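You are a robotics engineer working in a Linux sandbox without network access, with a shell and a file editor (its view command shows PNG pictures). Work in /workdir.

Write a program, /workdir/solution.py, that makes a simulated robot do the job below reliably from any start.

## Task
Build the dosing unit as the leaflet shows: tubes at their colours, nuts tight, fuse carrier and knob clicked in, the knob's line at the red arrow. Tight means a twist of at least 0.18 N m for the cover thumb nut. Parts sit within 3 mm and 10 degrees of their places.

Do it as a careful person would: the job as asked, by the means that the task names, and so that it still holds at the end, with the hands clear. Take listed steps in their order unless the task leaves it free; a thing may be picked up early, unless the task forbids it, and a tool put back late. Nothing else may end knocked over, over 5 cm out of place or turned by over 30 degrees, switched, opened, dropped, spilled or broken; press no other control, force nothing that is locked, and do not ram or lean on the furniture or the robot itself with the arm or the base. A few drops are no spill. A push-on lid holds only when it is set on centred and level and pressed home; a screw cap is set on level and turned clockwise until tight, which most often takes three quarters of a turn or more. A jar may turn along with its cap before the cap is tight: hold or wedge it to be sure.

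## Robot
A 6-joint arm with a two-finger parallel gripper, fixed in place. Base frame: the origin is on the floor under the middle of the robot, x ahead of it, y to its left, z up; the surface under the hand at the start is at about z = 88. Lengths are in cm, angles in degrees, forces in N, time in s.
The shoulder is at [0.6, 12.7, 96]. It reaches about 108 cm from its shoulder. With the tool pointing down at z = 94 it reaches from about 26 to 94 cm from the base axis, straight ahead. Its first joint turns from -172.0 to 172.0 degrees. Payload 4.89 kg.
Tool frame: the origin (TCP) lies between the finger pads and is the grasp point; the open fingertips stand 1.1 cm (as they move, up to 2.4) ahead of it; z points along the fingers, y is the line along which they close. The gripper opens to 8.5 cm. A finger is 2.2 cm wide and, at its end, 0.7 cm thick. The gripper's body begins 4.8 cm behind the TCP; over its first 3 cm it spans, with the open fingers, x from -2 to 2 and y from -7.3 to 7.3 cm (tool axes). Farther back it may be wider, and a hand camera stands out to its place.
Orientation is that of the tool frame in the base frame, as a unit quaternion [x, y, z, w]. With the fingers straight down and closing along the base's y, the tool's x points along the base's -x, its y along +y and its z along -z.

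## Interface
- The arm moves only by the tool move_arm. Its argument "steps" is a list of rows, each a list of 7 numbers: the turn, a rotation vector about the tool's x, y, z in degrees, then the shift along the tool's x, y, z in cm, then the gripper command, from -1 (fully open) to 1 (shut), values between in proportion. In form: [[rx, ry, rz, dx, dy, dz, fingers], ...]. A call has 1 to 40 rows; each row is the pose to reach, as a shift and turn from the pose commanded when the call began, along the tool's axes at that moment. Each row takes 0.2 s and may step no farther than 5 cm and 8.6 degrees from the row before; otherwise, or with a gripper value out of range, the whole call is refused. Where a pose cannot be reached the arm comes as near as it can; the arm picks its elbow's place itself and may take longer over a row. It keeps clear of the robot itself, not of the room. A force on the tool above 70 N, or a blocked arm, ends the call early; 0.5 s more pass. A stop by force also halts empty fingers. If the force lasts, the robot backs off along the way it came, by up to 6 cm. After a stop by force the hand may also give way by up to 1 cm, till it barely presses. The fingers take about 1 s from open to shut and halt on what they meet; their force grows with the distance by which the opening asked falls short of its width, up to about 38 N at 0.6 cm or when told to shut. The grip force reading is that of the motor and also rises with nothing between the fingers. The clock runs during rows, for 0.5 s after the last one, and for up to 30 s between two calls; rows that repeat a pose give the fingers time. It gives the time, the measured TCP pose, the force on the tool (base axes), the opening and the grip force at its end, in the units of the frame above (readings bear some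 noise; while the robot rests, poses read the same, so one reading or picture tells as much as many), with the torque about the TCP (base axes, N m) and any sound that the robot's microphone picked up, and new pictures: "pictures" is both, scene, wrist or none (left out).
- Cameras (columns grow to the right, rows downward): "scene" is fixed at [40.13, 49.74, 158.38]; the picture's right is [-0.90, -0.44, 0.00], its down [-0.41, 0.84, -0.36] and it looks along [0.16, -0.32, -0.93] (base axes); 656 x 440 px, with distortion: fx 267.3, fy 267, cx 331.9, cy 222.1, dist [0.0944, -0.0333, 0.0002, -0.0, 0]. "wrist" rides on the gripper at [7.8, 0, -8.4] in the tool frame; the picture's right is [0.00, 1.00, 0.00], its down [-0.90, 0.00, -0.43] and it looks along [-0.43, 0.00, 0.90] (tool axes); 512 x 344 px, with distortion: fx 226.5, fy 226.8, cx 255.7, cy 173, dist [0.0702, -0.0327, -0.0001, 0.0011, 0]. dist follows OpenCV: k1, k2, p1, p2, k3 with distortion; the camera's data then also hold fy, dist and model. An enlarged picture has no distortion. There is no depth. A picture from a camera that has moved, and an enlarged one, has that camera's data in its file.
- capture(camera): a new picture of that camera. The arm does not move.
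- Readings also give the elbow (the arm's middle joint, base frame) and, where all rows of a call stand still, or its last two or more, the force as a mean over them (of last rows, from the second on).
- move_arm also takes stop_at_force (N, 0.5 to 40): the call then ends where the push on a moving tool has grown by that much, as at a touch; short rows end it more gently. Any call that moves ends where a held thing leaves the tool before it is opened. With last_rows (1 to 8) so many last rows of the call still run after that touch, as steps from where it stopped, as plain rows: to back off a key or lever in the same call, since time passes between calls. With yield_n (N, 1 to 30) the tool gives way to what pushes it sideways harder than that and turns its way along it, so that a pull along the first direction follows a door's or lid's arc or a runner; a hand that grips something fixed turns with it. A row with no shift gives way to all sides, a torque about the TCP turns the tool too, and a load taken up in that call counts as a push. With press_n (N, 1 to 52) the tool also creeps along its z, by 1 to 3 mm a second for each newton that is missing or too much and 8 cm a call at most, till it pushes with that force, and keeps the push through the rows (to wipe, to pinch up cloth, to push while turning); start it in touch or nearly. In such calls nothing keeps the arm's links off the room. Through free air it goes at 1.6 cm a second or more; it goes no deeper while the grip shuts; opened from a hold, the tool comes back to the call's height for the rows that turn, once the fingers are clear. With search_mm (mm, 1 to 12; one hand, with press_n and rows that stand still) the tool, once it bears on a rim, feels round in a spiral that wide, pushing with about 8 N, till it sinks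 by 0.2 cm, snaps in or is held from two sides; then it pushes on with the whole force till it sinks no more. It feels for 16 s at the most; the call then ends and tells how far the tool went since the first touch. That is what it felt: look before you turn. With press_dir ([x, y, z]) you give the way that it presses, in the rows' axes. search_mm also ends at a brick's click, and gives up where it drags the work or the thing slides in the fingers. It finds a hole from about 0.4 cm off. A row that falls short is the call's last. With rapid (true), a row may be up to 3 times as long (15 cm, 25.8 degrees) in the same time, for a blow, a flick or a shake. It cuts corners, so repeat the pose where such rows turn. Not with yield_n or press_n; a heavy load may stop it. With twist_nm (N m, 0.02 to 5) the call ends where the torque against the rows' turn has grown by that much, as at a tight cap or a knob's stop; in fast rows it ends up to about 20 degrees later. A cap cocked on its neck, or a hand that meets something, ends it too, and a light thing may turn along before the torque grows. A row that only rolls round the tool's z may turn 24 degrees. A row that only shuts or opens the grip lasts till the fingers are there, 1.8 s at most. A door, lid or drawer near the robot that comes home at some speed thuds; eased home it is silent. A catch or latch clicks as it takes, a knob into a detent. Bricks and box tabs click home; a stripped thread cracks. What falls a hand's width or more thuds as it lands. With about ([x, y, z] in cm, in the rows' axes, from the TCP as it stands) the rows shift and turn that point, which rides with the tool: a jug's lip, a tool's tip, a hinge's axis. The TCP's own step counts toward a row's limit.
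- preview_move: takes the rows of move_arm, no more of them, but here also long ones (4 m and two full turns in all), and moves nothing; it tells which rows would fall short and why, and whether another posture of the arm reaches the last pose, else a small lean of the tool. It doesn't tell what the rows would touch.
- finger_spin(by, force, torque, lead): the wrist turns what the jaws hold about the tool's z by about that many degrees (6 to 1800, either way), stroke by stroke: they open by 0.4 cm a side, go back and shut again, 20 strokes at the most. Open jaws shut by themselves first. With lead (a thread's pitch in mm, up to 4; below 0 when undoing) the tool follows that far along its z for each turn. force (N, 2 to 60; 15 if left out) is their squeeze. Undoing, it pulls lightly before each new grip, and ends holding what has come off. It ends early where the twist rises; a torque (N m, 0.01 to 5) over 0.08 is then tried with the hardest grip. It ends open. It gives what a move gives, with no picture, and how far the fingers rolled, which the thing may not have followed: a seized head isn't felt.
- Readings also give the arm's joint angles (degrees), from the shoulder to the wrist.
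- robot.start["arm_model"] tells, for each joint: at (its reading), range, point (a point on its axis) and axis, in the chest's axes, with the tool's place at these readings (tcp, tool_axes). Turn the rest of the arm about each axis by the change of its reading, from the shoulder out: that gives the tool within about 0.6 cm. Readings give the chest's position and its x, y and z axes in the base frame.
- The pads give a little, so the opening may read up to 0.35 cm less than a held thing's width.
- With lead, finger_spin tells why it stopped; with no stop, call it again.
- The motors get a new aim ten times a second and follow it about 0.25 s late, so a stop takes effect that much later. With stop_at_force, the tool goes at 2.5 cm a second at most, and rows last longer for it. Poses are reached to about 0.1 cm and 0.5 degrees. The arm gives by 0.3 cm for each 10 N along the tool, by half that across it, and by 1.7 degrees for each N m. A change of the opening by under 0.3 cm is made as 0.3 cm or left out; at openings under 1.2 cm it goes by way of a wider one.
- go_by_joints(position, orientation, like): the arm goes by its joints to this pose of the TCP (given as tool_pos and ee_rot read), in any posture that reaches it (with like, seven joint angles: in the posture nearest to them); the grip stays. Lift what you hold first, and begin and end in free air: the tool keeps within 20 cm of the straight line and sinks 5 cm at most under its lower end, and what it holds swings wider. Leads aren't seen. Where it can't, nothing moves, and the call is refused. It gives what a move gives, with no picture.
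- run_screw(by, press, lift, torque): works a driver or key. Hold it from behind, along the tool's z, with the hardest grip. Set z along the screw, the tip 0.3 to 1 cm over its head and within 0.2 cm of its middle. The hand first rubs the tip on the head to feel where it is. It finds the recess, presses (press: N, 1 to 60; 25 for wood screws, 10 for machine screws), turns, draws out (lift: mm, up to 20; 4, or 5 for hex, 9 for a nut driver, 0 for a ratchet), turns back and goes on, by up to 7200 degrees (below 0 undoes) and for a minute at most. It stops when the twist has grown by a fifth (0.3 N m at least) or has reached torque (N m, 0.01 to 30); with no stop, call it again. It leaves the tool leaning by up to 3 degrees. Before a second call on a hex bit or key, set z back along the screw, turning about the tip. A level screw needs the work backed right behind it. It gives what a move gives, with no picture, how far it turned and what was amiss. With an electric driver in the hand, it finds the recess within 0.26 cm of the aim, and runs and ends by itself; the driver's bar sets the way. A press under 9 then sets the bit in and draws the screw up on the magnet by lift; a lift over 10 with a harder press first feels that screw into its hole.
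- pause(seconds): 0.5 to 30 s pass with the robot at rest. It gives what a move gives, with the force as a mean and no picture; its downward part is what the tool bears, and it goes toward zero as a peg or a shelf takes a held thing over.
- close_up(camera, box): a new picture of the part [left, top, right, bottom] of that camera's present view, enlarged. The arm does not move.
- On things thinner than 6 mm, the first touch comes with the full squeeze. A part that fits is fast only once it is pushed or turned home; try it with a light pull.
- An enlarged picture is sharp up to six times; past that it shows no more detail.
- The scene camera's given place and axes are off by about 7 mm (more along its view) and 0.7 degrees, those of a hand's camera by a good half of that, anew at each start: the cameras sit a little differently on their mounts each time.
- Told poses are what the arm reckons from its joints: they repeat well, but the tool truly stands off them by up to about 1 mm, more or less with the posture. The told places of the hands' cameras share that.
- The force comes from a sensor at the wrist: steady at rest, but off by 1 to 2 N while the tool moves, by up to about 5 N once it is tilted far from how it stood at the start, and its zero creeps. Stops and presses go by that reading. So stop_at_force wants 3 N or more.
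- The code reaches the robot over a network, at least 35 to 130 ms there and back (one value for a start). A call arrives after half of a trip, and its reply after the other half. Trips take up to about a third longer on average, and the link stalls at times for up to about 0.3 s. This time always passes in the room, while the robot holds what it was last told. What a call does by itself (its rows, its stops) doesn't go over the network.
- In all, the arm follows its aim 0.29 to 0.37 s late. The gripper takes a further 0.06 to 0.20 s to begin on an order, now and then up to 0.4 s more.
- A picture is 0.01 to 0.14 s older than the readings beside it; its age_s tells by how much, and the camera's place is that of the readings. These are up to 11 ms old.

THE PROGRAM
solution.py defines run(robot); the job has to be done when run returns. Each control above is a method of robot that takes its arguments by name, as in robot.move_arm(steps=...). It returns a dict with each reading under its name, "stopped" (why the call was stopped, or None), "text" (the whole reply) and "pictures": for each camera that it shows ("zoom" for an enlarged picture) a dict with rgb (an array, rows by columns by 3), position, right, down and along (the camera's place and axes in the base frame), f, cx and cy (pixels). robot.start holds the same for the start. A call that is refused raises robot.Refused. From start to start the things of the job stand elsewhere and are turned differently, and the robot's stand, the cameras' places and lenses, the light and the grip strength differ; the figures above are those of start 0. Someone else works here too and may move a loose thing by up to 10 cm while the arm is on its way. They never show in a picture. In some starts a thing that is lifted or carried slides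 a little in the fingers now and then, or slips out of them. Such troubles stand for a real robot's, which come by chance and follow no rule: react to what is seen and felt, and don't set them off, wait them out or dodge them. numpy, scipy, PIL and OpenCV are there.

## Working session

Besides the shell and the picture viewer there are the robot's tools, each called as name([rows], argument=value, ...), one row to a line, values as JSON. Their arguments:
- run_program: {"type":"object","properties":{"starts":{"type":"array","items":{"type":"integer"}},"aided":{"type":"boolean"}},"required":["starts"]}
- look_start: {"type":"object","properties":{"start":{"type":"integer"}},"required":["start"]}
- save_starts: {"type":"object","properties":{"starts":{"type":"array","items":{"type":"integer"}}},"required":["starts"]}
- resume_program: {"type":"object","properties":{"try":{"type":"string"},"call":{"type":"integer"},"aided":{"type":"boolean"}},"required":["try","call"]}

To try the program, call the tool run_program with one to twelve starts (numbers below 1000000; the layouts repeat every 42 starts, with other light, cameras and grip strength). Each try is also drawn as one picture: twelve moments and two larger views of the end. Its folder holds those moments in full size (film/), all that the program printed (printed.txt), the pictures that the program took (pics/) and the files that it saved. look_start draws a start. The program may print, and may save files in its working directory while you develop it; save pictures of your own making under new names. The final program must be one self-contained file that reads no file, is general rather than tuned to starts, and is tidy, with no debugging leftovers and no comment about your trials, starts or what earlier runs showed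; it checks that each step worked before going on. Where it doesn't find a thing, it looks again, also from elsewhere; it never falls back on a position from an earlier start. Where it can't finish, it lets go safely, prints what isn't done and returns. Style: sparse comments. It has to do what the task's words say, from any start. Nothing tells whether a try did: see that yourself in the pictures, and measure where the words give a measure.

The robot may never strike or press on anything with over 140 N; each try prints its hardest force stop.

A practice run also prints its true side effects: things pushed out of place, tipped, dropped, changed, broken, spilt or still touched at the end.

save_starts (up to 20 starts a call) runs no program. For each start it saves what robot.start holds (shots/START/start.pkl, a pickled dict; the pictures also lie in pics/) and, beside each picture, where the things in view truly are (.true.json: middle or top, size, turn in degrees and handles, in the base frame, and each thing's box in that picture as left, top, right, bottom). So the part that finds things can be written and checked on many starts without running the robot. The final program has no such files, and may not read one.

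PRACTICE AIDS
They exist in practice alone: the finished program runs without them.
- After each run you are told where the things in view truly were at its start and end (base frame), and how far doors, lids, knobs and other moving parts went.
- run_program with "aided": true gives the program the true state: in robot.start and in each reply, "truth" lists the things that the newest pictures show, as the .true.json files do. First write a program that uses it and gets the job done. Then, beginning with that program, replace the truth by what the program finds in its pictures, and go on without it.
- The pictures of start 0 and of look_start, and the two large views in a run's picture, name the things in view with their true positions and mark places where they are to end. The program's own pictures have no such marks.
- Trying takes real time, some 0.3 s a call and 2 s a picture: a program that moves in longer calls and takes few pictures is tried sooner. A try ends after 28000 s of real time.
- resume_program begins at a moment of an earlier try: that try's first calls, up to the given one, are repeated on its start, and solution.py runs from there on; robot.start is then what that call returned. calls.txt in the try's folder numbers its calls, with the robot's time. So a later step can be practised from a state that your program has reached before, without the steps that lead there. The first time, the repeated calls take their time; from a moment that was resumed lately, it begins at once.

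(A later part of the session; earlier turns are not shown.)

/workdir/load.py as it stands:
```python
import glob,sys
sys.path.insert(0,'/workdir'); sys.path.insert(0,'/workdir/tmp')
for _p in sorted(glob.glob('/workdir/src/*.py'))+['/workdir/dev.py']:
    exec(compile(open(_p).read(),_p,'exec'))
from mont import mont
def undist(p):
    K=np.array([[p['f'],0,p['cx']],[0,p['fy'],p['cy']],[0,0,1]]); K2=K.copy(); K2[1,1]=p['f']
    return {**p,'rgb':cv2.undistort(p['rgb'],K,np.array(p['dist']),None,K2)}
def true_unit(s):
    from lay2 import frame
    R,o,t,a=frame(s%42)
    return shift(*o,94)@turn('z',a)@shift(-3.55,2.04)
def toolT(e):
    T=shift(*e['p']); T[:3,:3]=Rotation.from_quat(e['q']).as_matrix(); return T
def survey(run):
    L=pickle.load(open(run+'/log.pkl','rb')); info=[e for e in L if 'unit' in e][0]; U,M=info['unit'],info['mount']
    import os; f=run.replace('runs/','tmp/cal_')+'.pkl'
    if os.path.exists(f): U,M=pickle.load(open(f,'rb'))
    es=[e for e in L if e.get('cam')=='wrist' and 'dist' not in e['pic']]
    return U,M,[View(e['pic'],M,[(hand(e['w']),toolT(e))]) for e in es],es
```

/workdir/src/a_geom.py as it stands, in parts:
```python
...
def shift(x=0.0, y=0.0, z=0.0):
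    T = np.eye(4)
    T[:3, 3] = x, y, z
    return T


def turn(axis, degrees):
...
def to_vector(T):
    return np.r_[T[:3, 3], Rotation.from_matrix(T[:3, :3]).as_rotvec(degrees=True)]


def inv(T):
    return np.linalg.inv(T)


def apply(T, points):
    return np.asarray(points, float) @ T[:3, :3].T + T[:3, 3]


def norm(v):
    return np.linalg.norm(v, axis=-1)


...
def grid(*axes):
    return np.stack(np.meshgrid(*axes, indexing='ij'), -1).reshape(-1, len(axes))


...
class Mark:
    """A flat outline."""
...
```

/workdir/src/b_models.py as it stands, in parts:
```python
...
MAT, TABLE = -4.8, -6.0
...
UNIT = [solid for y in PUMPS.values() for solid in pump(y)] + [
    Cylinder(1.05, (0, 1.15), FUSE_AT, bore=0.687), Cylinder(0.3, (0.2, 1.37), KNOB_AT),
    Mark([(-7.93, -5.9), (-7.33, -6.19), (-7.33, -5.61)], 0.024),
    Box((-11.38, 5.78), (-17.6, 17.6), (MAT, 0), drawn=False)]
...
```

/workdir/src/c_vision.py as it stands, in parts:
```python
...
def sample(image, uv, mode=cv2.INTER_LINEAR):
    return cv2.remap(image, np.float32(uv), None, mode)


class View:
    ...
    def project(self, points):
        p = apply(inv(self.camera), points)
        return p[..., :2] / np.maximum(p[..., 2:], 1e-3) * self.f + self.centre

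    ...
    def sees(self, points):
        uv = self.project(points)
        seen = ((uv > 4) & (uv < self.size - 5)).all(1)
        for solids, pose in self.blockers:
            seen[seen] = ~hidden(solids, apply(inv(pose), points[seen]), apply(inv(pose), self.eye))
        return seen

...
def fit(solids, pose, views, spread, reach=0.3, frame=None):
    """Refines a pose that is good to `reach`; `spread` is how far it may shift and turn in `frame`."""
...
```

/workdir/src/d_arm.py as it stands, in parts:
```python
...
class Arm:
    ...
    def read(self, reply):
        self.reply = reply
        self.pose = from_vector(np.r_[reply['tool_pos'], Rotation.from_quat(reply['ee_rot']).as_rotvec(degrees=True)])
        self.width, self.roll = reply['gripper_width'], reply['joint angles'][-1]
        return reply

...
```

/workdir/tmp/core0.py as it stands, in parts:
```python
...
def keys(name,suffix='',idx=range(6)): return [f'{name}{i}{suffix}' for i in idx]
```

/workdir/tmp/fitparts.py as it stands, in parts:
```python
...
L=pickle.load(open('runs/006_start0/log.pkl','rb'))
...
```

```bash
cd /workdir && cat tmp/tlib.py tmp/test2.py tmp/survey1.py tmp/lay2.py mont.py tmp/t.py; ls runs runs/012_start19 | head -50
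```

```text
U=from_vector(np.array([68.453,12.044,94.015,-.006,.024,.013]))
LEVEL=[.3,.3,.03,.1,.1,10]
def pick(a,solids,guess,yaws,G,w,tag,rad=3.5,gap=1.0):
    T=guess@G
    a.move(shift(0,0,max(0,104-a.pose[2,3]))@a.pose,shift(0,0,104-T[2,3])@T,shift(0,0,4)@T,width=w+3)
    v=a.look(guess[:3,3],rad,[(UNIT,U)])
    p=scan(solids,[guess@turn('z',y) for y in yaws],v,.9)[0][1]
    p=fit(solids,p,[v],LEVEL if len(yaws)>1 else LEVEL[:5]+[.01]); print(tag,'found',to_vector(p),v.support(solids,p)); snap(a,v,[(solids,p)],tag+'_pick')
    T=p@G
    a.move(shift(0,0,2.5)@T,width=w+gap)
    a.move(T,stop_at_force=8)
    a.move(width=0,rest=2)
    held=inv(a.pose)@p
    a.move(shift(0,0,104-T[2,3])@T)
    return held
def hover(a,solids,held,goal,h,tag,rad=3.5,round_=False):
    T=shift(0,0,h)@goal@inv(held)
    a.move(shift(0,0,104-T[2,3])@T,T,rest=2)
    p=a.pose@held
    v=a.look(p[:3,3],rad)
    p2=fit(solids,p,[v],[.15,.03,.05,.3,2,.01 if round_ else 3],frame=a.pose@shift(0,0,1.8))
    print(tag,'in hand moved',to_vector(inv(p)@p2),v.support(solids,p2))
    v2=View(LOG[-1]['pic'],a.mount,v.blockers+[(solids,p2)])
    u=fit(UNIT,U,[v2],[.1,.1,.03,.02,.02,.05],reach=.15,frame=goal); print('unit moved',to_vector(inv(goal)@u@inv(U)@goal),v2.support(UNIT,u))
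    snap(a,v,[(solids,p2),(UNIT,u)],tag+'_hover')
    return inv(a.pose)@p2,u@inv(U)@goal
def release(a,solids,goal,tag,rad=3.5,gap=.6):
    a.move(width=a.width+gap,rest=2)
    a.move(shift(0,0,5)@a.pose); a.move(width=8.5,rest=2)
    v=a.look(goal[:3,3],rad,[(UNIT,U)])
    p=fit(solids,goal,[v],[.1,.1,.2,2,2,5]); print(tag,'placed',to_vector(inv(U)@p),v.support(solids,p)); snap(a,v,[(solids,p)],tag+'_done')
    return p
def insert(a,held,goal,tag,f=8):
    a.move(shift(0,0,a.pose[2,3]-(goal@inv(held))[2,3])@goal@inv(held))
    a.move(shift(0,0,-.5)@goal@inv(held),step=.3,stop_at_force=f)
    print(tag,'after insert',to_vector(inv(goal)@a.pose@held))
def G(x,y,z,yaw,w,lean=0): return down((x,y,z),yaw,lean)@shift(0,0,-fingertip(w))
def roll(a,deg,step,g,lead=0,**kw):
    n=int(np.ceil(abs(deg)/step))
    rows=[[0,0,0,0,0,0,g]]+[[0,0,deg*k/n,0,0,lead*deg*k/n/360,g] for k in range(1,n+1)]
    a.asked=(1-g)*4.25
    return a.read(a.robot.move_arm(steps=rows,**kw))
def press(a,h,g,tag):
    for f in (10,20,30,40):
        a.move(shift(0,0,-1.6)@a.pose,step=.15,stop_at_force=f)
        print(tag,'press',f,to_vector(inv(g)@a.pose@h))
        if 'click' in a.reply['text']: break
def run(robot):
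    a=Arm(Spy(robot)); a.mount=from_vector(np.array([-.069,.541,-.019,.166,.013,-.021]))
    Z=89.2
    try:
        h=pick(a,TUBE,shift(63.5,41.3,Z)@turn('z',-90),span(3,1.5),G(-5.145,0,.65,90,1.39),1.39,'tube',7)
        h,g=hover(a,TUBE,h,U@shift(0,0,.8),2.8,'tube',7); insert(a,h,g,'tube'); press(a,h,g,'tube'); release(a,TUBE,g,'tube',7)
        h=pick(a,COVER,shift(72,-21.5,Z)@turn('z',90),span(3,1.5),G(-2.3,0,.6,-90,1),1,'cover',6)
        h,g=hover(a,COVER,h,U@shift(0,0,2.6),2,'cover',6); insert(a,h,g,'cover'); release(a,COVER,g,'cover',6)
        h=pick(a,KNOB,shift(81,-3.8,Z)@turn('z',30),span(12,3),G(0,0,.4,0,2.4),2.4,'knob',2.5)
        h,g=hover(a,KNOB,h,U@shift(*KNOB_AT,.2),1.8,'knob',3); insert(a,h,g,'knob',5); press(a,h,g,'knob'); release(a,KNOB,a.pose@h,'knob',3)
        h=pick(a,FUSE,shift(66,-10.7,Z),[0],G(0,0,1.4,0,1.7),1.7,'fuse',3)
        h,g=hover(a,FUSE,h,U@shift(*FUSE_AT,0),1.8,'fuse',3,True); insert(a,h,g,'fuse',5); press(a,h,g,'fuse'); release(a,FUSE,a.pose@h,'fuse',3)
        h=pick(a,NUT,shift(70,-10.1,Z)@turn('z',4),span(9,3),G(0,0,.3,0,2.6),2.6,'nut',2.5)
        h,g=hover(a,NUT,h,U@shift(STUD,0,2.9),1.7,'nut',3); insert(a,h,g,'nut',5)
        for k in range(9):
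            r=roll(a,168-a.reply['joint angles'][6],23,1,lead=.1,twist_nm=.08)
            v=a.look(g[:3,3],2.5); p=a.pose@h
            p=scan(NUT,[p@turn('z',y)@shift(0,0,z) for y in span(10,2.5) for z in span(.3,.1)],v,0)[0][1]; p=fit(NUT,p,[v],[.02,.02,.2,.3,.3,5])
            print('nut',to_vector(inv(g)@a.pose@h),to_vector(inv(g)@p),v.support(NUT,p))
            if r['stopped']: break
            roll(a,-168-a.reply['joint angles'][6],23,1-3.4/4.25)
        if a.reply['joint angles'][6]>60: roll(a,-100,23,1-3.4/4.25)
        for k in range(25):
            r=roll(a,4,2,1)
            if abs(r['wrist_torque'][2])>.3: break
        release(a,NUT,a.pose@h,'nut',3)
    finally: dump()
class Job:
    def __init__(self, robot):
        self.arm = Arm(robot)
    def find_unit(self):
        arm = self.arm
        score, guess = spot_unit(arm.overview(), 88 - TABLE)
        arm.move(guess @ down((-7, 0, 15), 0), rest=1)
        views = [arm.look()]
        s2, guess = spot_unit(views[0], 88 - TABLE)
        guess = scan(UNIT, [guess @ turn('z', a) for a in span(4, 1)], views[0], 1.5)[0][1]
        guess = fit(UNIT, guess, views, [1, 1, 1, .5, .5, 2], 0.6)
        print(score, s2, to_vector(guess), views[0].support(UNIT, guess))
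        guess = shift(*guess[:3, 3]) @ turn('z', heading(guess[:, 0]))
        views = []
        for at, yaw, lean in (((-3, 5, 11), -70, 25), ((-2, 0, 10), 0, -15), ((-3, -5, 11), 70, 25), ((-1, 0, 11), 0, 20)):
            arm.move(guess @ down(at, yaw, lean), rest=2)
            views += [arm.look(apply(guess, (-4, y, 0)), 7) for y in (-6, 6)]
        self.unit, arm.mount = fit_mount(guess, views, arm.mount)
        print('unit', to_vector(self.unit), 'mount', to_vector(arm.mount), [round(v.support(UNIT, self.unit), 2) for v in views])
def run(robot):
    job = Job(Spy(robot)); a = job.arm
    try:
        job.find_unit(); U = job.unit
        for x, y in ((-28, -30), (-12, -32), (7, -38), (7, -14), (7, 12), (7, 36), (-12, 32), (-28, 30), (-28, 0)):
            T = U @ down((x + 7.7, y, 12), 0)
            while posture(T)[0] < 1.5: T = shift(*(-0.5 * unit(T[:2, 3] - SHOULDER[:2]))) @ T
            a.move(T, rest=1)
            a.look(); a.look(box=(0, 0, 292, 196)); a.look(box=(220, 0, 512, 196))
        LOG.append(dict(unit=U, mount=a.mount))
    finally:
        dump()
        print(' ' * 3000, to_vector(U), to_vector(a.mount))
import json,pickle,numpy as np,cv2
S=14
im=np.full((60*S,100*S,3),255,np.uint8)
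def frame(s):
    t=json.load(open(f'/workdir/shots/{s}/pics/000_scene.true.json'))['things']
    det=[x for x in t if x['name'].startswith('det')][0]
    a=np.radians(det['yaw']-180); R=np.array([[np.cos(a),-np.sin(a)],[np.sin(a),np.cos(a)]])
    o=np.array(det['centre'][:2])-R@[11,36.1]
    return R,o,t,np.degrees(a)
if __name__=='__main__':
  col={'pump rotor':(0,128,255),'pump roller':(128,128,128),'pump cover':(255,128,0),'cover thumb nut':(0,0,0)}
  for s in range(42):
    R,o,t,a=frame(s)
    print(s,round(a),(R.T@o).round(1))
    for x in t:
        p=R.T@(np.array(x['centre'][:2])-o); y=np.radians(x['yaw']-a)
        sx,sy=x['size'][:2]
        Q=np.array([[np.cos(y),-np.sin(y)],[np.sin(y),np.cos(y)]])
        c=np.array([[sx,sy],[sx,-sy],[-sx,-sy],[-sx,sy]])/2@Q.T+p
        px=np.c_[(50-c[:,1])*S,(20-c[:,0])*S].astype(np.int32)
        cv2.polylines(im,[px],True,col.get(x['name'],(255,0,255)),1)
  for i in range(-50,51,10):
    cv2.line(im,((50-i)*S,0),((50-i)*S,9999),(200,255,200)); cv2.putText(im,str(i),((50-i)*S,12),0,.4,0)
    cv2.line(im,(0,(20-i)*S),(9999,(20-i)*S),(200,255,200)); cv2.putText(im,str(i),(0,(20-i)*S),0,.4,0)
  cv2.imwrite('tmp/b.png',im)
import sys,cv2,numpy as np
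def mont(files,out='/workdir/tmp/a.png',cols=2,w=768,flip=False):
    ims=[]
    for f in files:
        im=cv2.imread(f) if isinstance(f,str) else f
        h=int(w*0.672)
        s=min(w/im.shape[1],h/im.shape[0])
        im=cv2.resize(im,None,fx=s,fy=s,interpolation=cv2.INTER_CUBIC if s>1 else cv2.INTER_AREA)
        if flip: im=im[::-1,::-1]
        c=np.zeros((h,w,3),np.uint8); c[:im.shape[0],:im.shape[1]]=im[:h,:w]
        if isinstance(f,str): cv2.putText(c,f.split('/')[-1][:-4],(5,16),0,0.5,(0,0,255),1)
        ims.append(c)
    while len(ims)%cols: ims.append(ims[0]*0)
    cv2.imwrite(out,np.vstack([np.hstack(ims[i:i+cols]) for i in range(0,len(ims),cols)]))
if __name__=='__main__':
    mont(sys.argv[3:],cols=int(sys.argv[1]),w=int(sys.argv[2]))
exec(open('/workdir/load.py').read())
ims=[]
for run in sorted(glob.glob('runs/01[12]_*')):
    U,M,V,es=survey(run); s=int(run.split('start')[1])
    k=len(V)-27; v=View(es[k]['pic'],M); w=es[k]['w']; t=fingertip(w); T=toolT(es[k])
    P=[Box((-1.093,1.093),(sg*(w/2-.01),sg*(w/2+.65)),(t-3.74,t)) for sg in (-1,1)]
    p=fit(P,T,[v],[.2,.2,.2,.01,.01,.01]); print(s,to_vector(inv(T)@p)[:3],v.support(P,p))
    xs,ys=np.arange(28,-30,-.125),np.arange(52,-58,-.125); G=apply(U,grid(xs,ys,[MAT+.8])); out=np.zeros((len(xs),len(ys),3),np.uint8); best=np.zeros(len(G))
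    for v in V[k::3]:
        uv=v.project(G); q=((uv>1)&(uv<[510,195])).all(1)*v.scale(G); m=(q>best); best[m]=q[m]; m=m.reshape(out.shape[:2])
        out[m]=sample(v.rgb,uv.reshape(len(xs),-1,2))[m]
    im=out[:,:,::-1].copy(); cv2.putText(im,str(s),(5,25),0,1,(0,0,255),2); ims.append(im)
cv2.imwrite('tmp/a.png',np.vstack([np.hstack(ims[i:i+2]) for i in range(0,8,2)]))
cv2.imwrite('tmp/b.png',np.vstack([np.hstack(ims[i:i+2]) for i in range(8,12,2)]))
runs:
002_start1
005_start0
006_start0
007_start0
008_start0
009_start0
010_start0
011_start1
011_start11
011_start18
011_start7
012_start19
012_start39
012_start44
012_start46
012_start52
012_start54
012_start65
012_start76

runs/012_start19:
calls.txt
film
film.png
log.pkl
pics
printed.txt
solution.py
```

View /workdir/start0/pics/000_scene.png

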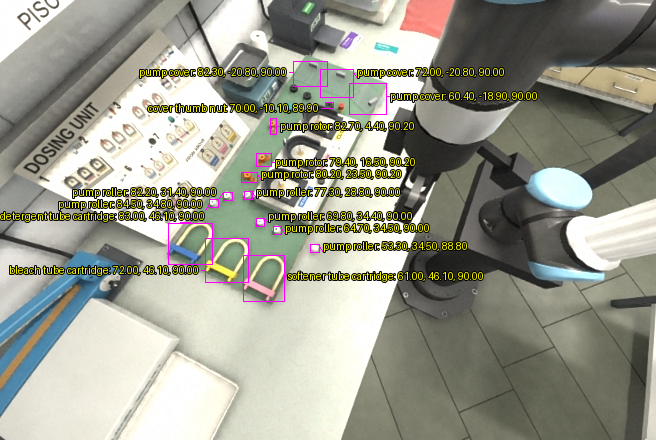

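View /workdir/tmp/a.png

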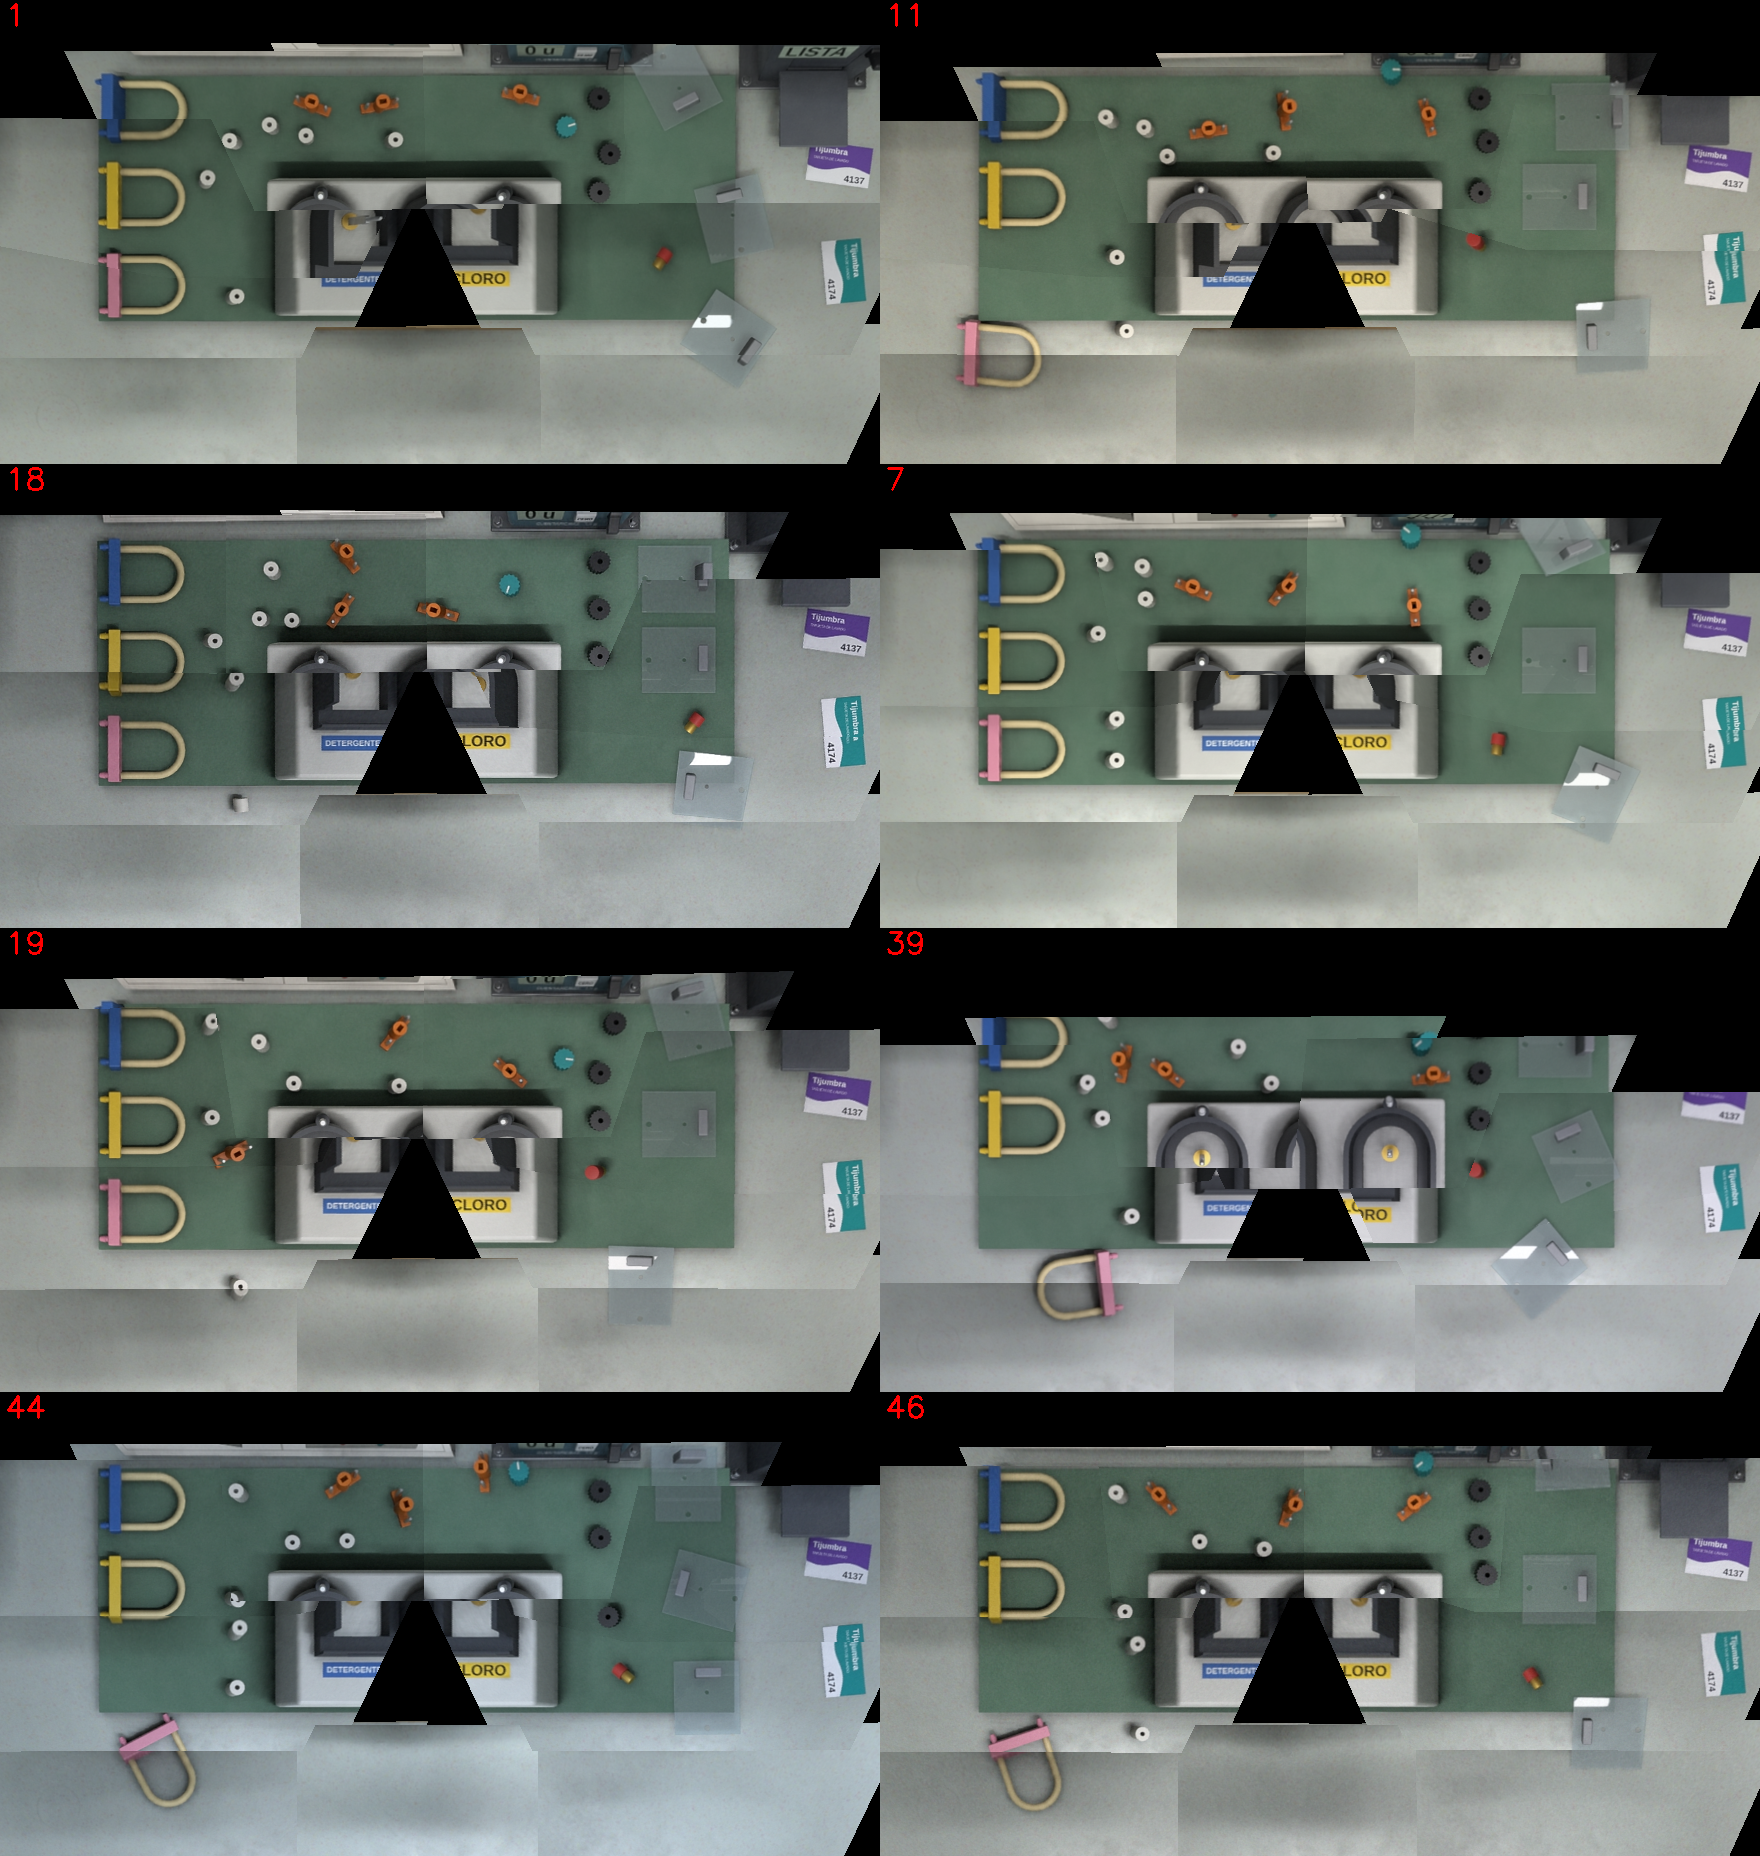

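```bash
cd /workdir && cat > tmp/t.py <<'E'
exec(open('/workdir/load.py').read())
U,M,V,es=survey('runs/011_start1')
seen={}
for e in es:
    for t in e['truth'] or []:
        seen[(t['name'],tuple(np.round(t.get('centre',t.get('top')),1)))]=t
for k,t in sorted(seen.items()): print(t)
print(len(V),[ (v.rgb.shape,round(v.f)) for v in V[-3:]])
E
python3 tmp/t.py | cut -c1-260
```

```text
{'name': 'bleach tube cartridge', 'centre': [18.3, 83.5, 90.0], 'size': [8.0, 10.7, 1.9], 'yaw': -135.0, 'tilt': 0, 'foot_top_z': [89.0, 90.9]}
{'name': 'cover thumb nut', 'centre': [58.9, 43.6, 89.9], 'size': [2.5, 2.5, 1.4], 'yaw': -45.0, 'tilt': 0, 'foot_top_z': [89.2, 90.6]}
{'name': 'detergent tube cartridge', 'centre': [26.1, 91.3, 90.0], 'size': [8.0, 10.7, 1.9], 'yaw': -135.0, 'tilt': 0, 'foot_top_z': [89.0, 90.9]}
{'name': 'pump cover', 'centre': [57.6, 19.1, 89.7], 'size': [8.4, 9.4, 1.7], 'yaw': 12.0, 'tilt': 8, 'foot_top_z': [88.0, 91.5]}
{'name': 'pump cover', 'centre': [68.7, 29.2, 90.0], 'size': [8.4, 9.4, 1.7], 'yaw': 149.0, 'tilt': 0, 'foot_top_z': [89.2, 90.9]}
{'name': 'pump cover', 'centre': [75.5, 46.6, 90.0], 'size': [8.4, 9.4, 1.7], 'yaw': -18.0, 'tilt': 0, 'foot_top_z': [89.2, 90.9]}
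{'name': 'pump roller', 'centre': [17.5, 66.7, 90.0], 'size': [1.8, 1.8, 1.7], 'yaw': -45.0, 'tilt': 0, 'foot_top_z': [89.2, 90.9]}
{'name': 'pump roller', 'centre': [25.4, 79.4, 90.0], 'size': [1.8, 1.8, 1.7], 'yaw': 48.0, 'tilt': 0, 'foot_top_z': [89.2, 90.9]}
{'name': 'pump roller', 'centre': [31.1, 80.5, 90.0], 'size': [1.8, 1.8, 1.7], 'yaw': 144.0, 'tilt': 0, 'foot_top_z': [89.2, 90.9]}
{'name': 'pump roller', 'centre': [35.9, 78.4, 90.0], 'size': [1.8, 1.8, 1.7], 'yaw': 102.0, 'tilt': 0, 'foot_top_z': [89.2, 90.9]}
{'name': 'pump roller', 'centre': [38.0, 74.4, 90.0], 'size': [1.8, 1.8, 1.7], 'yaw': 16.0, 'tilt': 0, 'foot_top_z': [89.2, 90.9]}
{'name': 'pump roller', 'centre': [45.3, 66.4, 90.0], 'size': [1.8, 1.8, 1.7], 'yaw': -131.0, 'tilt': 0, 'foot_top_z': [89.2, 90.9]}
{'name': 'pump rotor', 'centre': [41.4, 76.7, 90.2], 'size': [1.6, 4.8, 2.0], 'yaw': 25.0, 'tilt': 0, 'foot_top_z': [89.2, 91.2]}
{'name': 'pump rotor', 'centre': [47.4, 70.7, 90.2], 'size': [1.6, 4.8, 2.0], 'yaw': 55.0, 'tilt': 0, 'foot_top_z': [89.2, 91.2]}
{'name': 'pump rotor', 'centre': [60.6, 59.0, 90.2], 'size': [1.6, 4.8, 2.0], 'yaw': 31.0, 'tilt': 0, 'foot_top_z': [89.2, 91.2]}
{'name': 'softener tube cartridge', 'centre': [10.5, 75.7, 90.0], 'size': [8.0, 10.7, 1.9], 'yaw': -135.0, 'tilt': 0, 'foot_top_z': [89.0, 90.9]}
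31 [((346, 512, 3), 231), ((346, 512, 3), 403), ((346, 512, 3), 406)]
```

```bash
cd /workdir && cat >> load.py <<'E'
def truths(es,U):
    seen={}
    for e in es:
        for t in e['truth'] or []:
            if 'centre' in t: seen[(t['name'],tuple(np.round(t['centre'],0)))]={**t,'u':apply(inv(U),t['centre'])}
    return [t for k,t in sorted(seen.items())]
E
cat > tmp/t.py <<'E'
exec(open('/workdir/load.py').read())
def hsv(c): 
    return cv2.cvtColor(np.float32(c)[None,None],cv2.COLOR_RGB2HSV)[0,0]
from collections import defaultdict
R=defaultdict(list)
for run in sorted(glob.glob('runs/01[12]_*')):
    U,M,V,es=survey(run); s=int(run.split('start')[1])
    P=apply(U,grid([-10.3,-9.3],[-15,-12,-9,-2,0,2,9,12,15],[0]))
    v=V[0]; ok=v.sees(P); white=np.median(sample(v.smooth,v.project(P[ok])[None])[0],0)
    P=apply(U,grid([-3,-1,1,3],[-5.9,5.9],[0]));ok=v.sees(P); white2=np.median(sample(v.smooth,v.project(P[ok])[None])[0],0)
    for v in V: v.blockers.append((UNIT,U))
    VV=[v for i,v in enumerate(V[-27:]) if i%3]
    ed=[]
    for a,b in (((-11.8,-38),(-11.8,38)),((18.8,-38),(18.8,38)),((-10,40),(17,40)),((-10,-40),(17,-40))):
        m=[Mark([a,b],MAT)]; p=fit(m,U,VV,[.5,.5,.001,.001,.001,.001],.6); ed.append((np.array(a)+to_vector(inv(U)@p)[:2])[0 if a[0]==b[0] else 1])
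    print(s,white,white2/white,'mat',np.round(ed,2), U[2,3].round(2))
    white=white2
    def col(name,p):
        for v in VV:
            if v.sees(p[None])[0]: R[name].append(hsv(sample(v.smooth,v.project(p)[None,None])[0,0]/white))
    for t in truths(es,U):
        T=shift(*t['centre'])@turn('z',t['yaw'])
        n=t['name']
        off={'pump rotor':(0,1.15,-.6),'pump roller':(.6,0,.8),'cover thumb nut':(.8,0,.7)}.get(n)
        if 'tube' in n: off=(0,-3.5,.8)
        if n=='pump cover': off=(0,-3.0,.8)
        if off and t['tilt']<3: col(n,apply(T,off))
    col('mat',apply(U,(-9,-20,MAT)));col('mat',apply(U,(7,-10,MAT)));col('table',apply(U,(-20,-10,TABLE)));col('table',apply(U,(-20,45,TABLE)))
for k,r in R.items(): print(k,len(r),np.percentile(r,[3,20,50,80,97],axis=0).T.round(2).tolist())
E
python3 tmp/t.py | cut -c1-260
```

```text
1 [184.886 186.758 179.956] [0.535 0.54  0.537] mat [-11.94  19.15  40.07 -39.89] 93.99
11 [195.487 190.9   179.308] [0.574 0.575 0.567] mat [-12.    19.11  40.04 -40.  ] 93.94
18 [176.953 178.14  179.572] [0.571 0.576 0.571] mat [-11.83  19.06  40.03 -39.97] 93.95
7 [224.108 224.254 214.388] [0.562 0.562 0.561] mat [-11.94  19.17  40.1  -39.98] 94.0
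19 [199.434 198.915 194.868] [0.544 0.542 0.543] mat [-11.92  19.13  40.02 -39.98] 93.95
39 [190.988 190.824 194.667] [0.591 0.592 0.59 ] mat [-11.92  18.8   40.05 -39.97] 94.03
44 [170.168 179.706 188.192] [0.538 0.54  0.541] mat [-11.98  19.11  40.01 -39.98] 94.03
46 [178.055 179.432 177.049] [0.517 0.52  0.517] mat [-11.96  18.95  40.04 -40.02] 94.05
52 [171.084 171.596 161.926] [0.548 0.549 0.545] mat [-11.93  18.95  40.01 -40.01] 93.94
54 [198.155 185.995 172.911] [0.581 0.575 0.574] mat [-12.02  19.09  40.03 -39.99] 94.05
65 [172.826 174.704 172.833] [0.6   0.601 0.602] mat [-11.94  19.07  40.04 -39.99] 93.95
76 [227.671 211.287 193.951] [0.584 0.58  0.574] mat [-11.98  19.06  40.06 -39.99] 94.09
bleach tube cartridge 19 [[46.18, 46.44, 47.3, 47.64, 48.12], [0.65, 0.67, 0.69, 0.71, 0.74], [1.57, 1.63, 1.74, 1.97, 2.1]]
cover thumb nut 27 [[220.23, 231.57, 238.01, 248.23, 255.6], [0.03, 0.05, 0.06, 0.07, 0.09], [0.41, 0.44, 0.5, 0.67, 0.69]]
detergent tube cartridge 28 [[217.88, 218.32, 218.76, 218.99, 219.39], [0.64, 0.65, 0.66, 0.67, 0.67], [1.13, 1.19, 1.28, 1.47, 1.55]]
pump cover 46 [[219.74, 224.19, 227.16, 229.89, 235.09], [0.05, 0.07, 0.07, 0.08, 0.08], [0.93, 1.12, 1.22, 1.36, 1.55]]
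pump roller 139 [[7.65, 17.23, 24.69, 35.08, 64.52], [0.01, 0.02, 0.03, 0.03, 0.04], [1.5, 1.67, 1.79, 1.99, 2.21]]
pump rotor 97 [[20.1, 22.03, 22.77, 23.76, 35.52], [0.24, 0.7, 0.76, 0.79, 0.83], [0.6, 0.88, 1.14, 1.43, 1.87]]
softener tube cartridge 17 [[337.6, 338.36, 338.88, 340.51, 341.57], [0.31, 0.32, 0.35, 0.36, 0.38], [1.43, 1.5, 1.75, 2.06, 2.23]]
mat 42 [[128.03, 133.35, 139.91, 146.89, 148.79], [0.2, 0.22, 0.23, 0.25, 0.29], [0.23, 0.28, 0.36, 0.92, 1.09]]
table 36 [[11.63, 60.99, 158.21, 174.29, 340.63], [0.0, 0.01, 0.01, 0.03, 0.04], [1.06, 1.27, 1.44, 1.61, 1.79]]
```

```bash
cd /workdir && cat >> load.py <<'E'
def getwhite(v,U):
    P=apply(U,grid([-10.3,-9.3],[-15,-12,-9,-2,0,2,9,12,15],[0]))
    return np.median(sample(v.smooth,v.project(P[v.sees(P)])[None])[0],0)
E
cat > tmp/t.py <<'E'
exec(open('/workdir/load.py').read())
ims=[]
for run,ks in (('runs/011_start18',(1,2,7)),('runs/012_start39',(0,2,5)),('runs/012_start46',(0,2,7))):
    U,M,V,es=survey(run); white=getwhite(V[0],U)
    for k in ks:
        v=V[-27+3*k]
        im=v.smooth/white; g=cv2.medianBlur(v.rgb,41)/white
        d=norm(im-g)/g.mean(2)
        ims+=[v.rgb[:230,:,::-1],cv2.applyColorMap(np.uint8(np.clip(d*400,0,255)),cv2.COLORMAP_JET)[:230]]
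cv2.imwrite('tmp/a.png',np.vstack([np.hstack(ims[i:i+6][j::2]) for i in range(0,18,6) for j in (0,1)]))
E
python3 tmp/t.py | cut -c1-260
```

```text
(no output)
```

View /workdir/tmp/a.png

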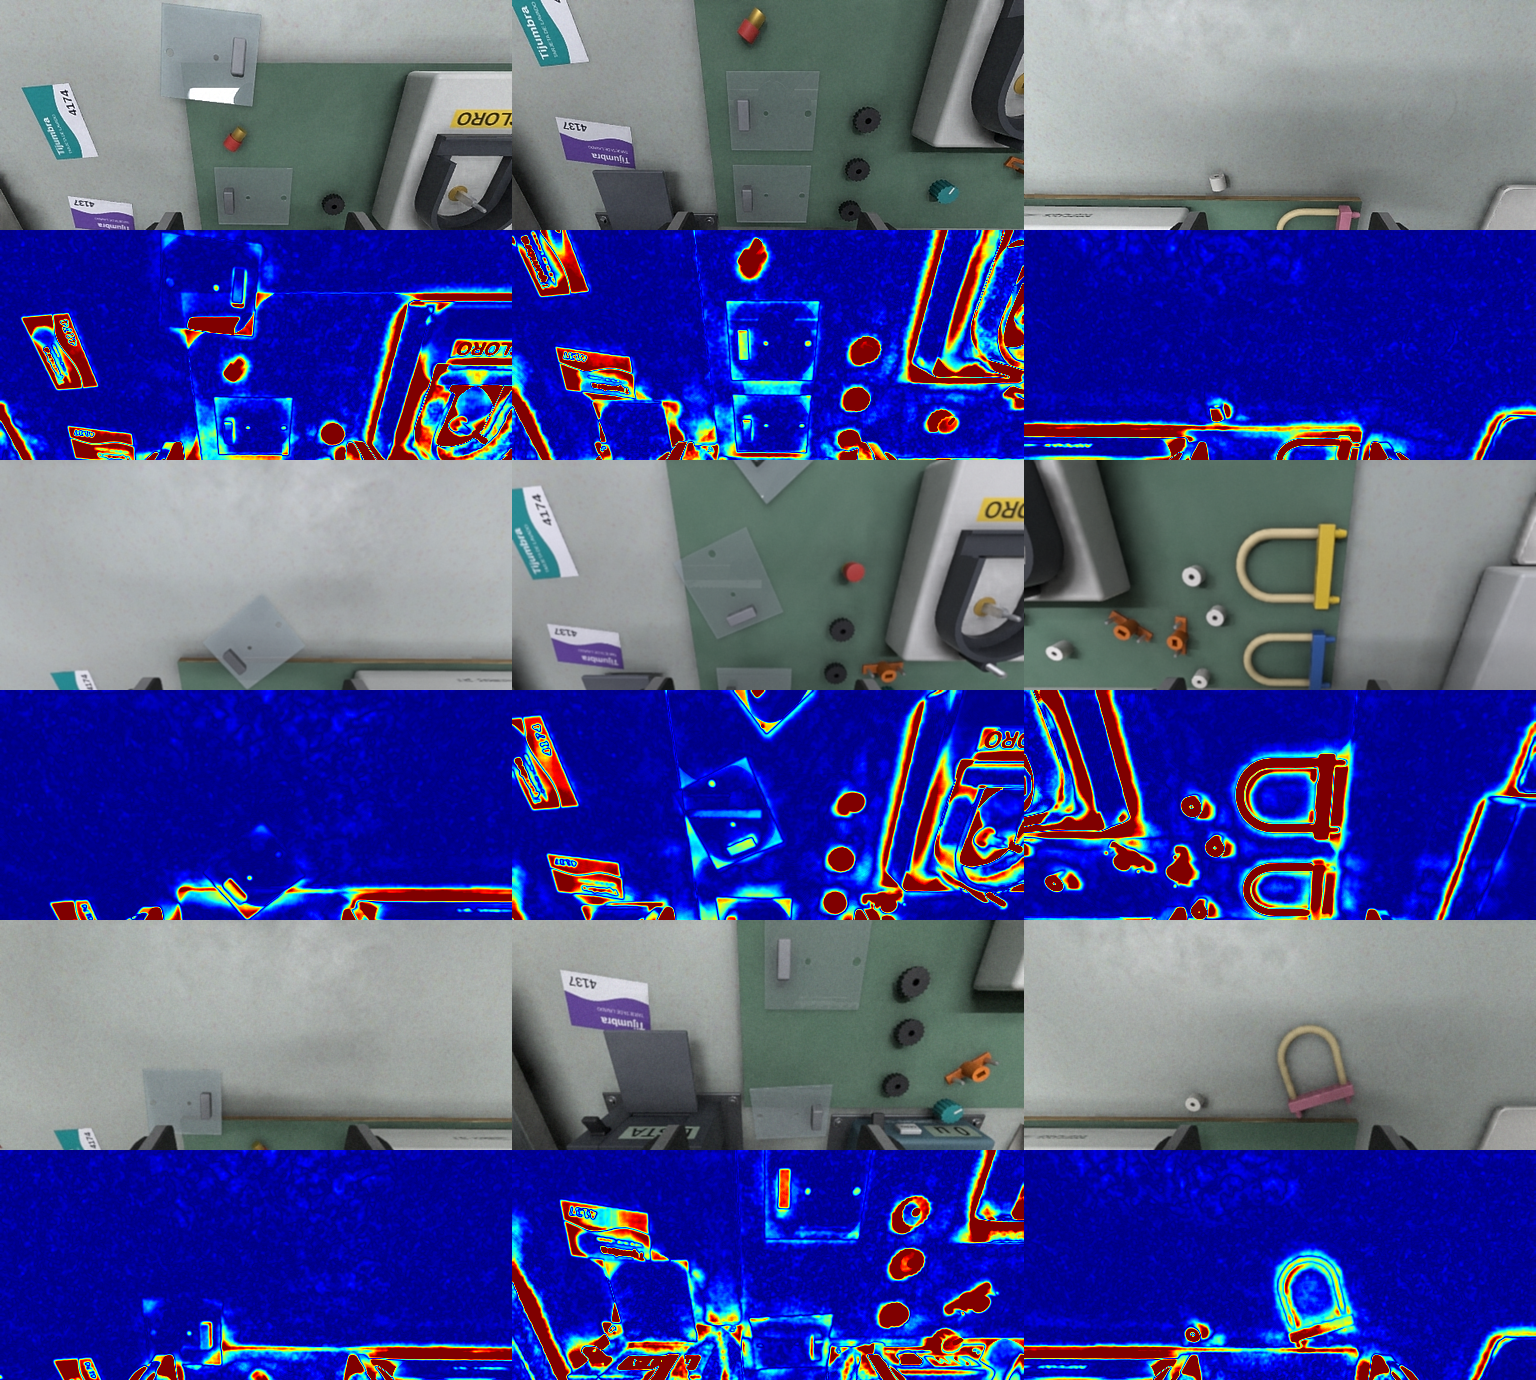

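```bash
cd /workdir && ls runs/00[5-9]* runs/010* | tr '\n' ' ' | cut -c1-2500; cat > tmp/t.py <<'E'
exec(open('/workdir/load.py').read())
for r in ('005','006','007'):
    try: L=pickle.load(open(f'runs/{r}_start0/log.pkl','rb'))
    except Exception as e: print(r,e); continue
    print(r,len(L),L[0].keys())
E
python3 tmp/t.py; cat tmp/fitparts.py | head -60
```

```text
runs/005_start0: calls.txt film film.png pics printed.txt solution.py  runs/006_start0: calls.txt film film.png log.pkl pics printed.txt solution.py  runs/007_start0: calls.txt film film.png log.pkl pics printed.txt solution.py  runs/008_start0: calls.txt film film.png log.pkl o0002_rotor_pick.jpg o0008_rotor_hover.jpg pics printed.txt solution.py  runs/009_start0: calls.txt film film.png log.pkl o0002_rotor_pick.jpg o0008_rotor_hover.jpg o0014_rotor_done.jpg o0016_roller_pick.jpg o0022_roller_hover.jpg o0028_roller_done.jpg o0030_roller_pick.jpg o0036_roller_hover.jpg o0042_roller_done.jpg o0044_tube_pick.jpg o0050_tube_hover.jpg o0056_tube_done.jpg o0058_cover_pick.jpg o0064_cover_hover.jpg o0070_cover_done.jpg o0072_nut_pick.jpg o0078_nut_hover.jpg o0086_nut_done.jpg pics printed.txt solution.py  runs/010_start0: calls.txt film film.png log.pkl o0003_tube_pick.jpg o0009_tube_hover.jpg o0019_tube_done.jpg o0021_cover_pick.jpg o0027_cover_hover.jpg o0033_cover_done.jpg o0035_knob_pick.jpg o0041_knob_hover.jpg o0051_knob_done.jpg o0053_fuse_pick.jpg o0059_fuse_hover.jpg o0069_fuse_done.jpg o0071_nut_pick.jpg o0077_nut_hover.jpg o0112_nut_done.jpg pics printed.txt solution.py 
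005 [Errno 2] No such file or directory: 'runs/005_start0/log.pkl'
006 51 dict_keys(['tag', 'pic', 'p', 'q', 'truth', 'P', 'j', 'w'])
007 21 dict_keys(['tag', 'pic', 'p', 'q', 'j', 'w'])
exec(open('/workdir/tmp/core0.py').read())
import sys; sys.path.insert(0,'/workdir')
from mont import mont
L=pickle.load(open('runs/006_start0/log.pkl','rb'))
U=pickle.load(open('tmp/unit2.pkl','rb')); M=from_vector(vec(U,'M'))
ims=[]
def go(tags,model,T,dims,yaw=0,step=.08,sched=[20,14,9,7,5,4,3,2,2],reach=.6,tfree=(0,1,2,5)):
    views=[View(e['pic'],toolT(e) if 'all' in tags else None) for e in L if e['tag'] in tags]
    par=dict(zip(keys('T'),T),**dims)
    for v in views: v.T=v.told@M
    if reach:
        c=grid(span(reach,.1),span(reach,.1),[0],[0],[0],span(yaw,3)); sc=np.zeros(len(c))
        for v in views:
            E,ok,_=samples(model(par),from_vector(np.array(T,float)),v,.15); g=cv2.GaussianBlur(np.sqrt(np.hypot(norm(v.gx),norm(v.gy))),(0,0),3)
            for i,d in enumerate(c):
                uv=v.project(apply(from_vector(T+d),E[ok,:3])).astype(np.float32); sc[i]+=cv2.remap(g,uv[None],None,cv2.INTER_LINEAR).mean()
        par.update(zip(keys('T'),T+c[sc.argmax()]))
    vk=[k for i in range(len(views)) for k in keys('V',f'@{i}',(0,1))]
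    for k in vk: par[k]=0
    sig={k:.015 for k in vk}; sig.update({k:.05 for k in dims})
    print(tags)
    par,out=bundle(par,keys('T',idx=tfree)+list(dims)+vk,lambda p,i,v:(model(p),from_vector(vec(p,'T')),v.told@M@from_vector(vec(p,'V',f'@{i}'))),views,sched,sig=sig,step=step)
    ims.extend(draw(*o) for o in out[:3])
go(['stud'],lambda p:[Cylinder(p['sr'],(2.6,p['sz']),(p['sx'],0)),Ring(p['tr'],p['tz'],(p['sx'],0))],vec(U,'T'),dict(sr=.3,sz=3.95,sx=4.6,tr=.2,tz=4.1),reach=0,tfree=())
go(['all'],lambda p:[Box((p['x0'],p['x1']),(-p['y'],p['y']),(-p['h'],0),p['f'])],vec(U,'T'),dict(x0=-11.4,x1=5.6,y=17.6,h=4,f=.4),reach=0,tfree=(),step=.5,sched=[5,4,3,2,2])
ims.clear()
Z=88.63
go(['fuse'],lambda p:[Cylinder(p['r0'],(0,p['z0'])),Cylinder(p['r1'],(p['z0'],p['z1']))],np.array([66,-10.7,Z,0,0,0]),dict(r0=.6,z0=1.2,r1=.83,z1=2.5))
go(['nut'],lambda p:[Knurl(p['r'],p['root'],18,(0,1.4),p['b'],(p['d0'],p['d1']))],np.array([70,-10.1,Z,0,0,24]),dict(r=1.25,root=1.15,b=.31,d0=.125,d1=.375),yaw=9)
go(['knob'],lambda p:[Knurl(p['r'],p['root'],14,(0,p['h']),0,(p['d0'],p['d1'])),Mark(apply(turn('z',p['a']*50),np.c_[rectangle(p['lx'],0,p['ll'],p['lw']),np.zeros(4)])[:,:2],p['h']),Mark(Knurl(p['r'],p['root'],14,(0,1),0,(p['d0'],p['d1'])).corners,0)],np.array([81,-3.8,Z,0,0,30]),dict(r=1.2,root=1.08,h=1.8,d0=.125,d1=.375,lx=.62,ll=.4,lw=.08,a=0),yaw=12)
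go(['cover'],lambda p:[Box((p['x0'],p['x1']),(-p['y'],p['y']),(0,p['t']),clear=True),Box((p['hx0'],p['hx1']),(-p['hy'],p['hy']),(p['t']-.1,p['hz']),p['f'])]+[Ring(p['r0'],z) for z in (0,p['t'])]+[Ring(p['r1'],z,(p['sx'],0)) for z in (0,p['t'])],np.array([72,-21.6,Z,0,0,90]),dict(x0=-4,x1=5.4,y=4.2,t=.3,hx0=-2.8,hx1=-1.7,hy=1.5,hz=1.7,f=.15,r0=.27,r1=.37,sx=4.6),step=.15)
go(['rotor'],lambda p:[Cylinder(p['r'],(0,p['h'])),Mark(rectangle(0,0,p['hx'],p['hy']),p['h'])]+[m for s in (-1,1) for m in (Box((s*.5,s*p['ax']),(-p['ay'],p['ay']),(0,p['az']),p['f']),Cylinder(p['pr'],(p['az'],p['pz']),(s*p['px'],0)),Ring(p['tr'],p['tz'],(s*p['px'],0)))],np.array([82.7,4.4,Z,0,0,126]),dict(r=.8,h=2,hx=.43,hy=.28,ax=2.4,ay=.55,az=.3,f=.08,pr=.22,pz=1.8,px=1.75,tr=.14,tz=2))
go(['roller'],lambda p:[Cylinder(p['r'],(0,p['h']),bore=p['b'])],np.array([64.7,34.5,Z,0,0,0]),dict(r=.88,h=1.7,b=.28))
go(['cart'],lambda p:[Hose(p['R'],p['r'],p['x1'],p['z']),Box((p['x0'],p['x1']),(-p['y'],p['y']),(0,p['h']),p['f'])],np.array([72,44.4,Z,0,0,-90]),dict(R=3.2,r=.45,x1=-4.5,x0=-5.9,z=.45,y=4,h=1.7,f=.15),step=.15)
mont(ims,cols=3,w=520)
```

```bash
cd /workdir && python3 mont.py 3 640 runs/010_start0/o*_pick.jpg runs/010_start0/o*cover_hover.jpg runs/010_start0/o*cover_done.jpg runs/010_start0/o*tube_hover.jpg runs/010_start0/o*fuse_hover.jpg
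```

```text
(no output)
```

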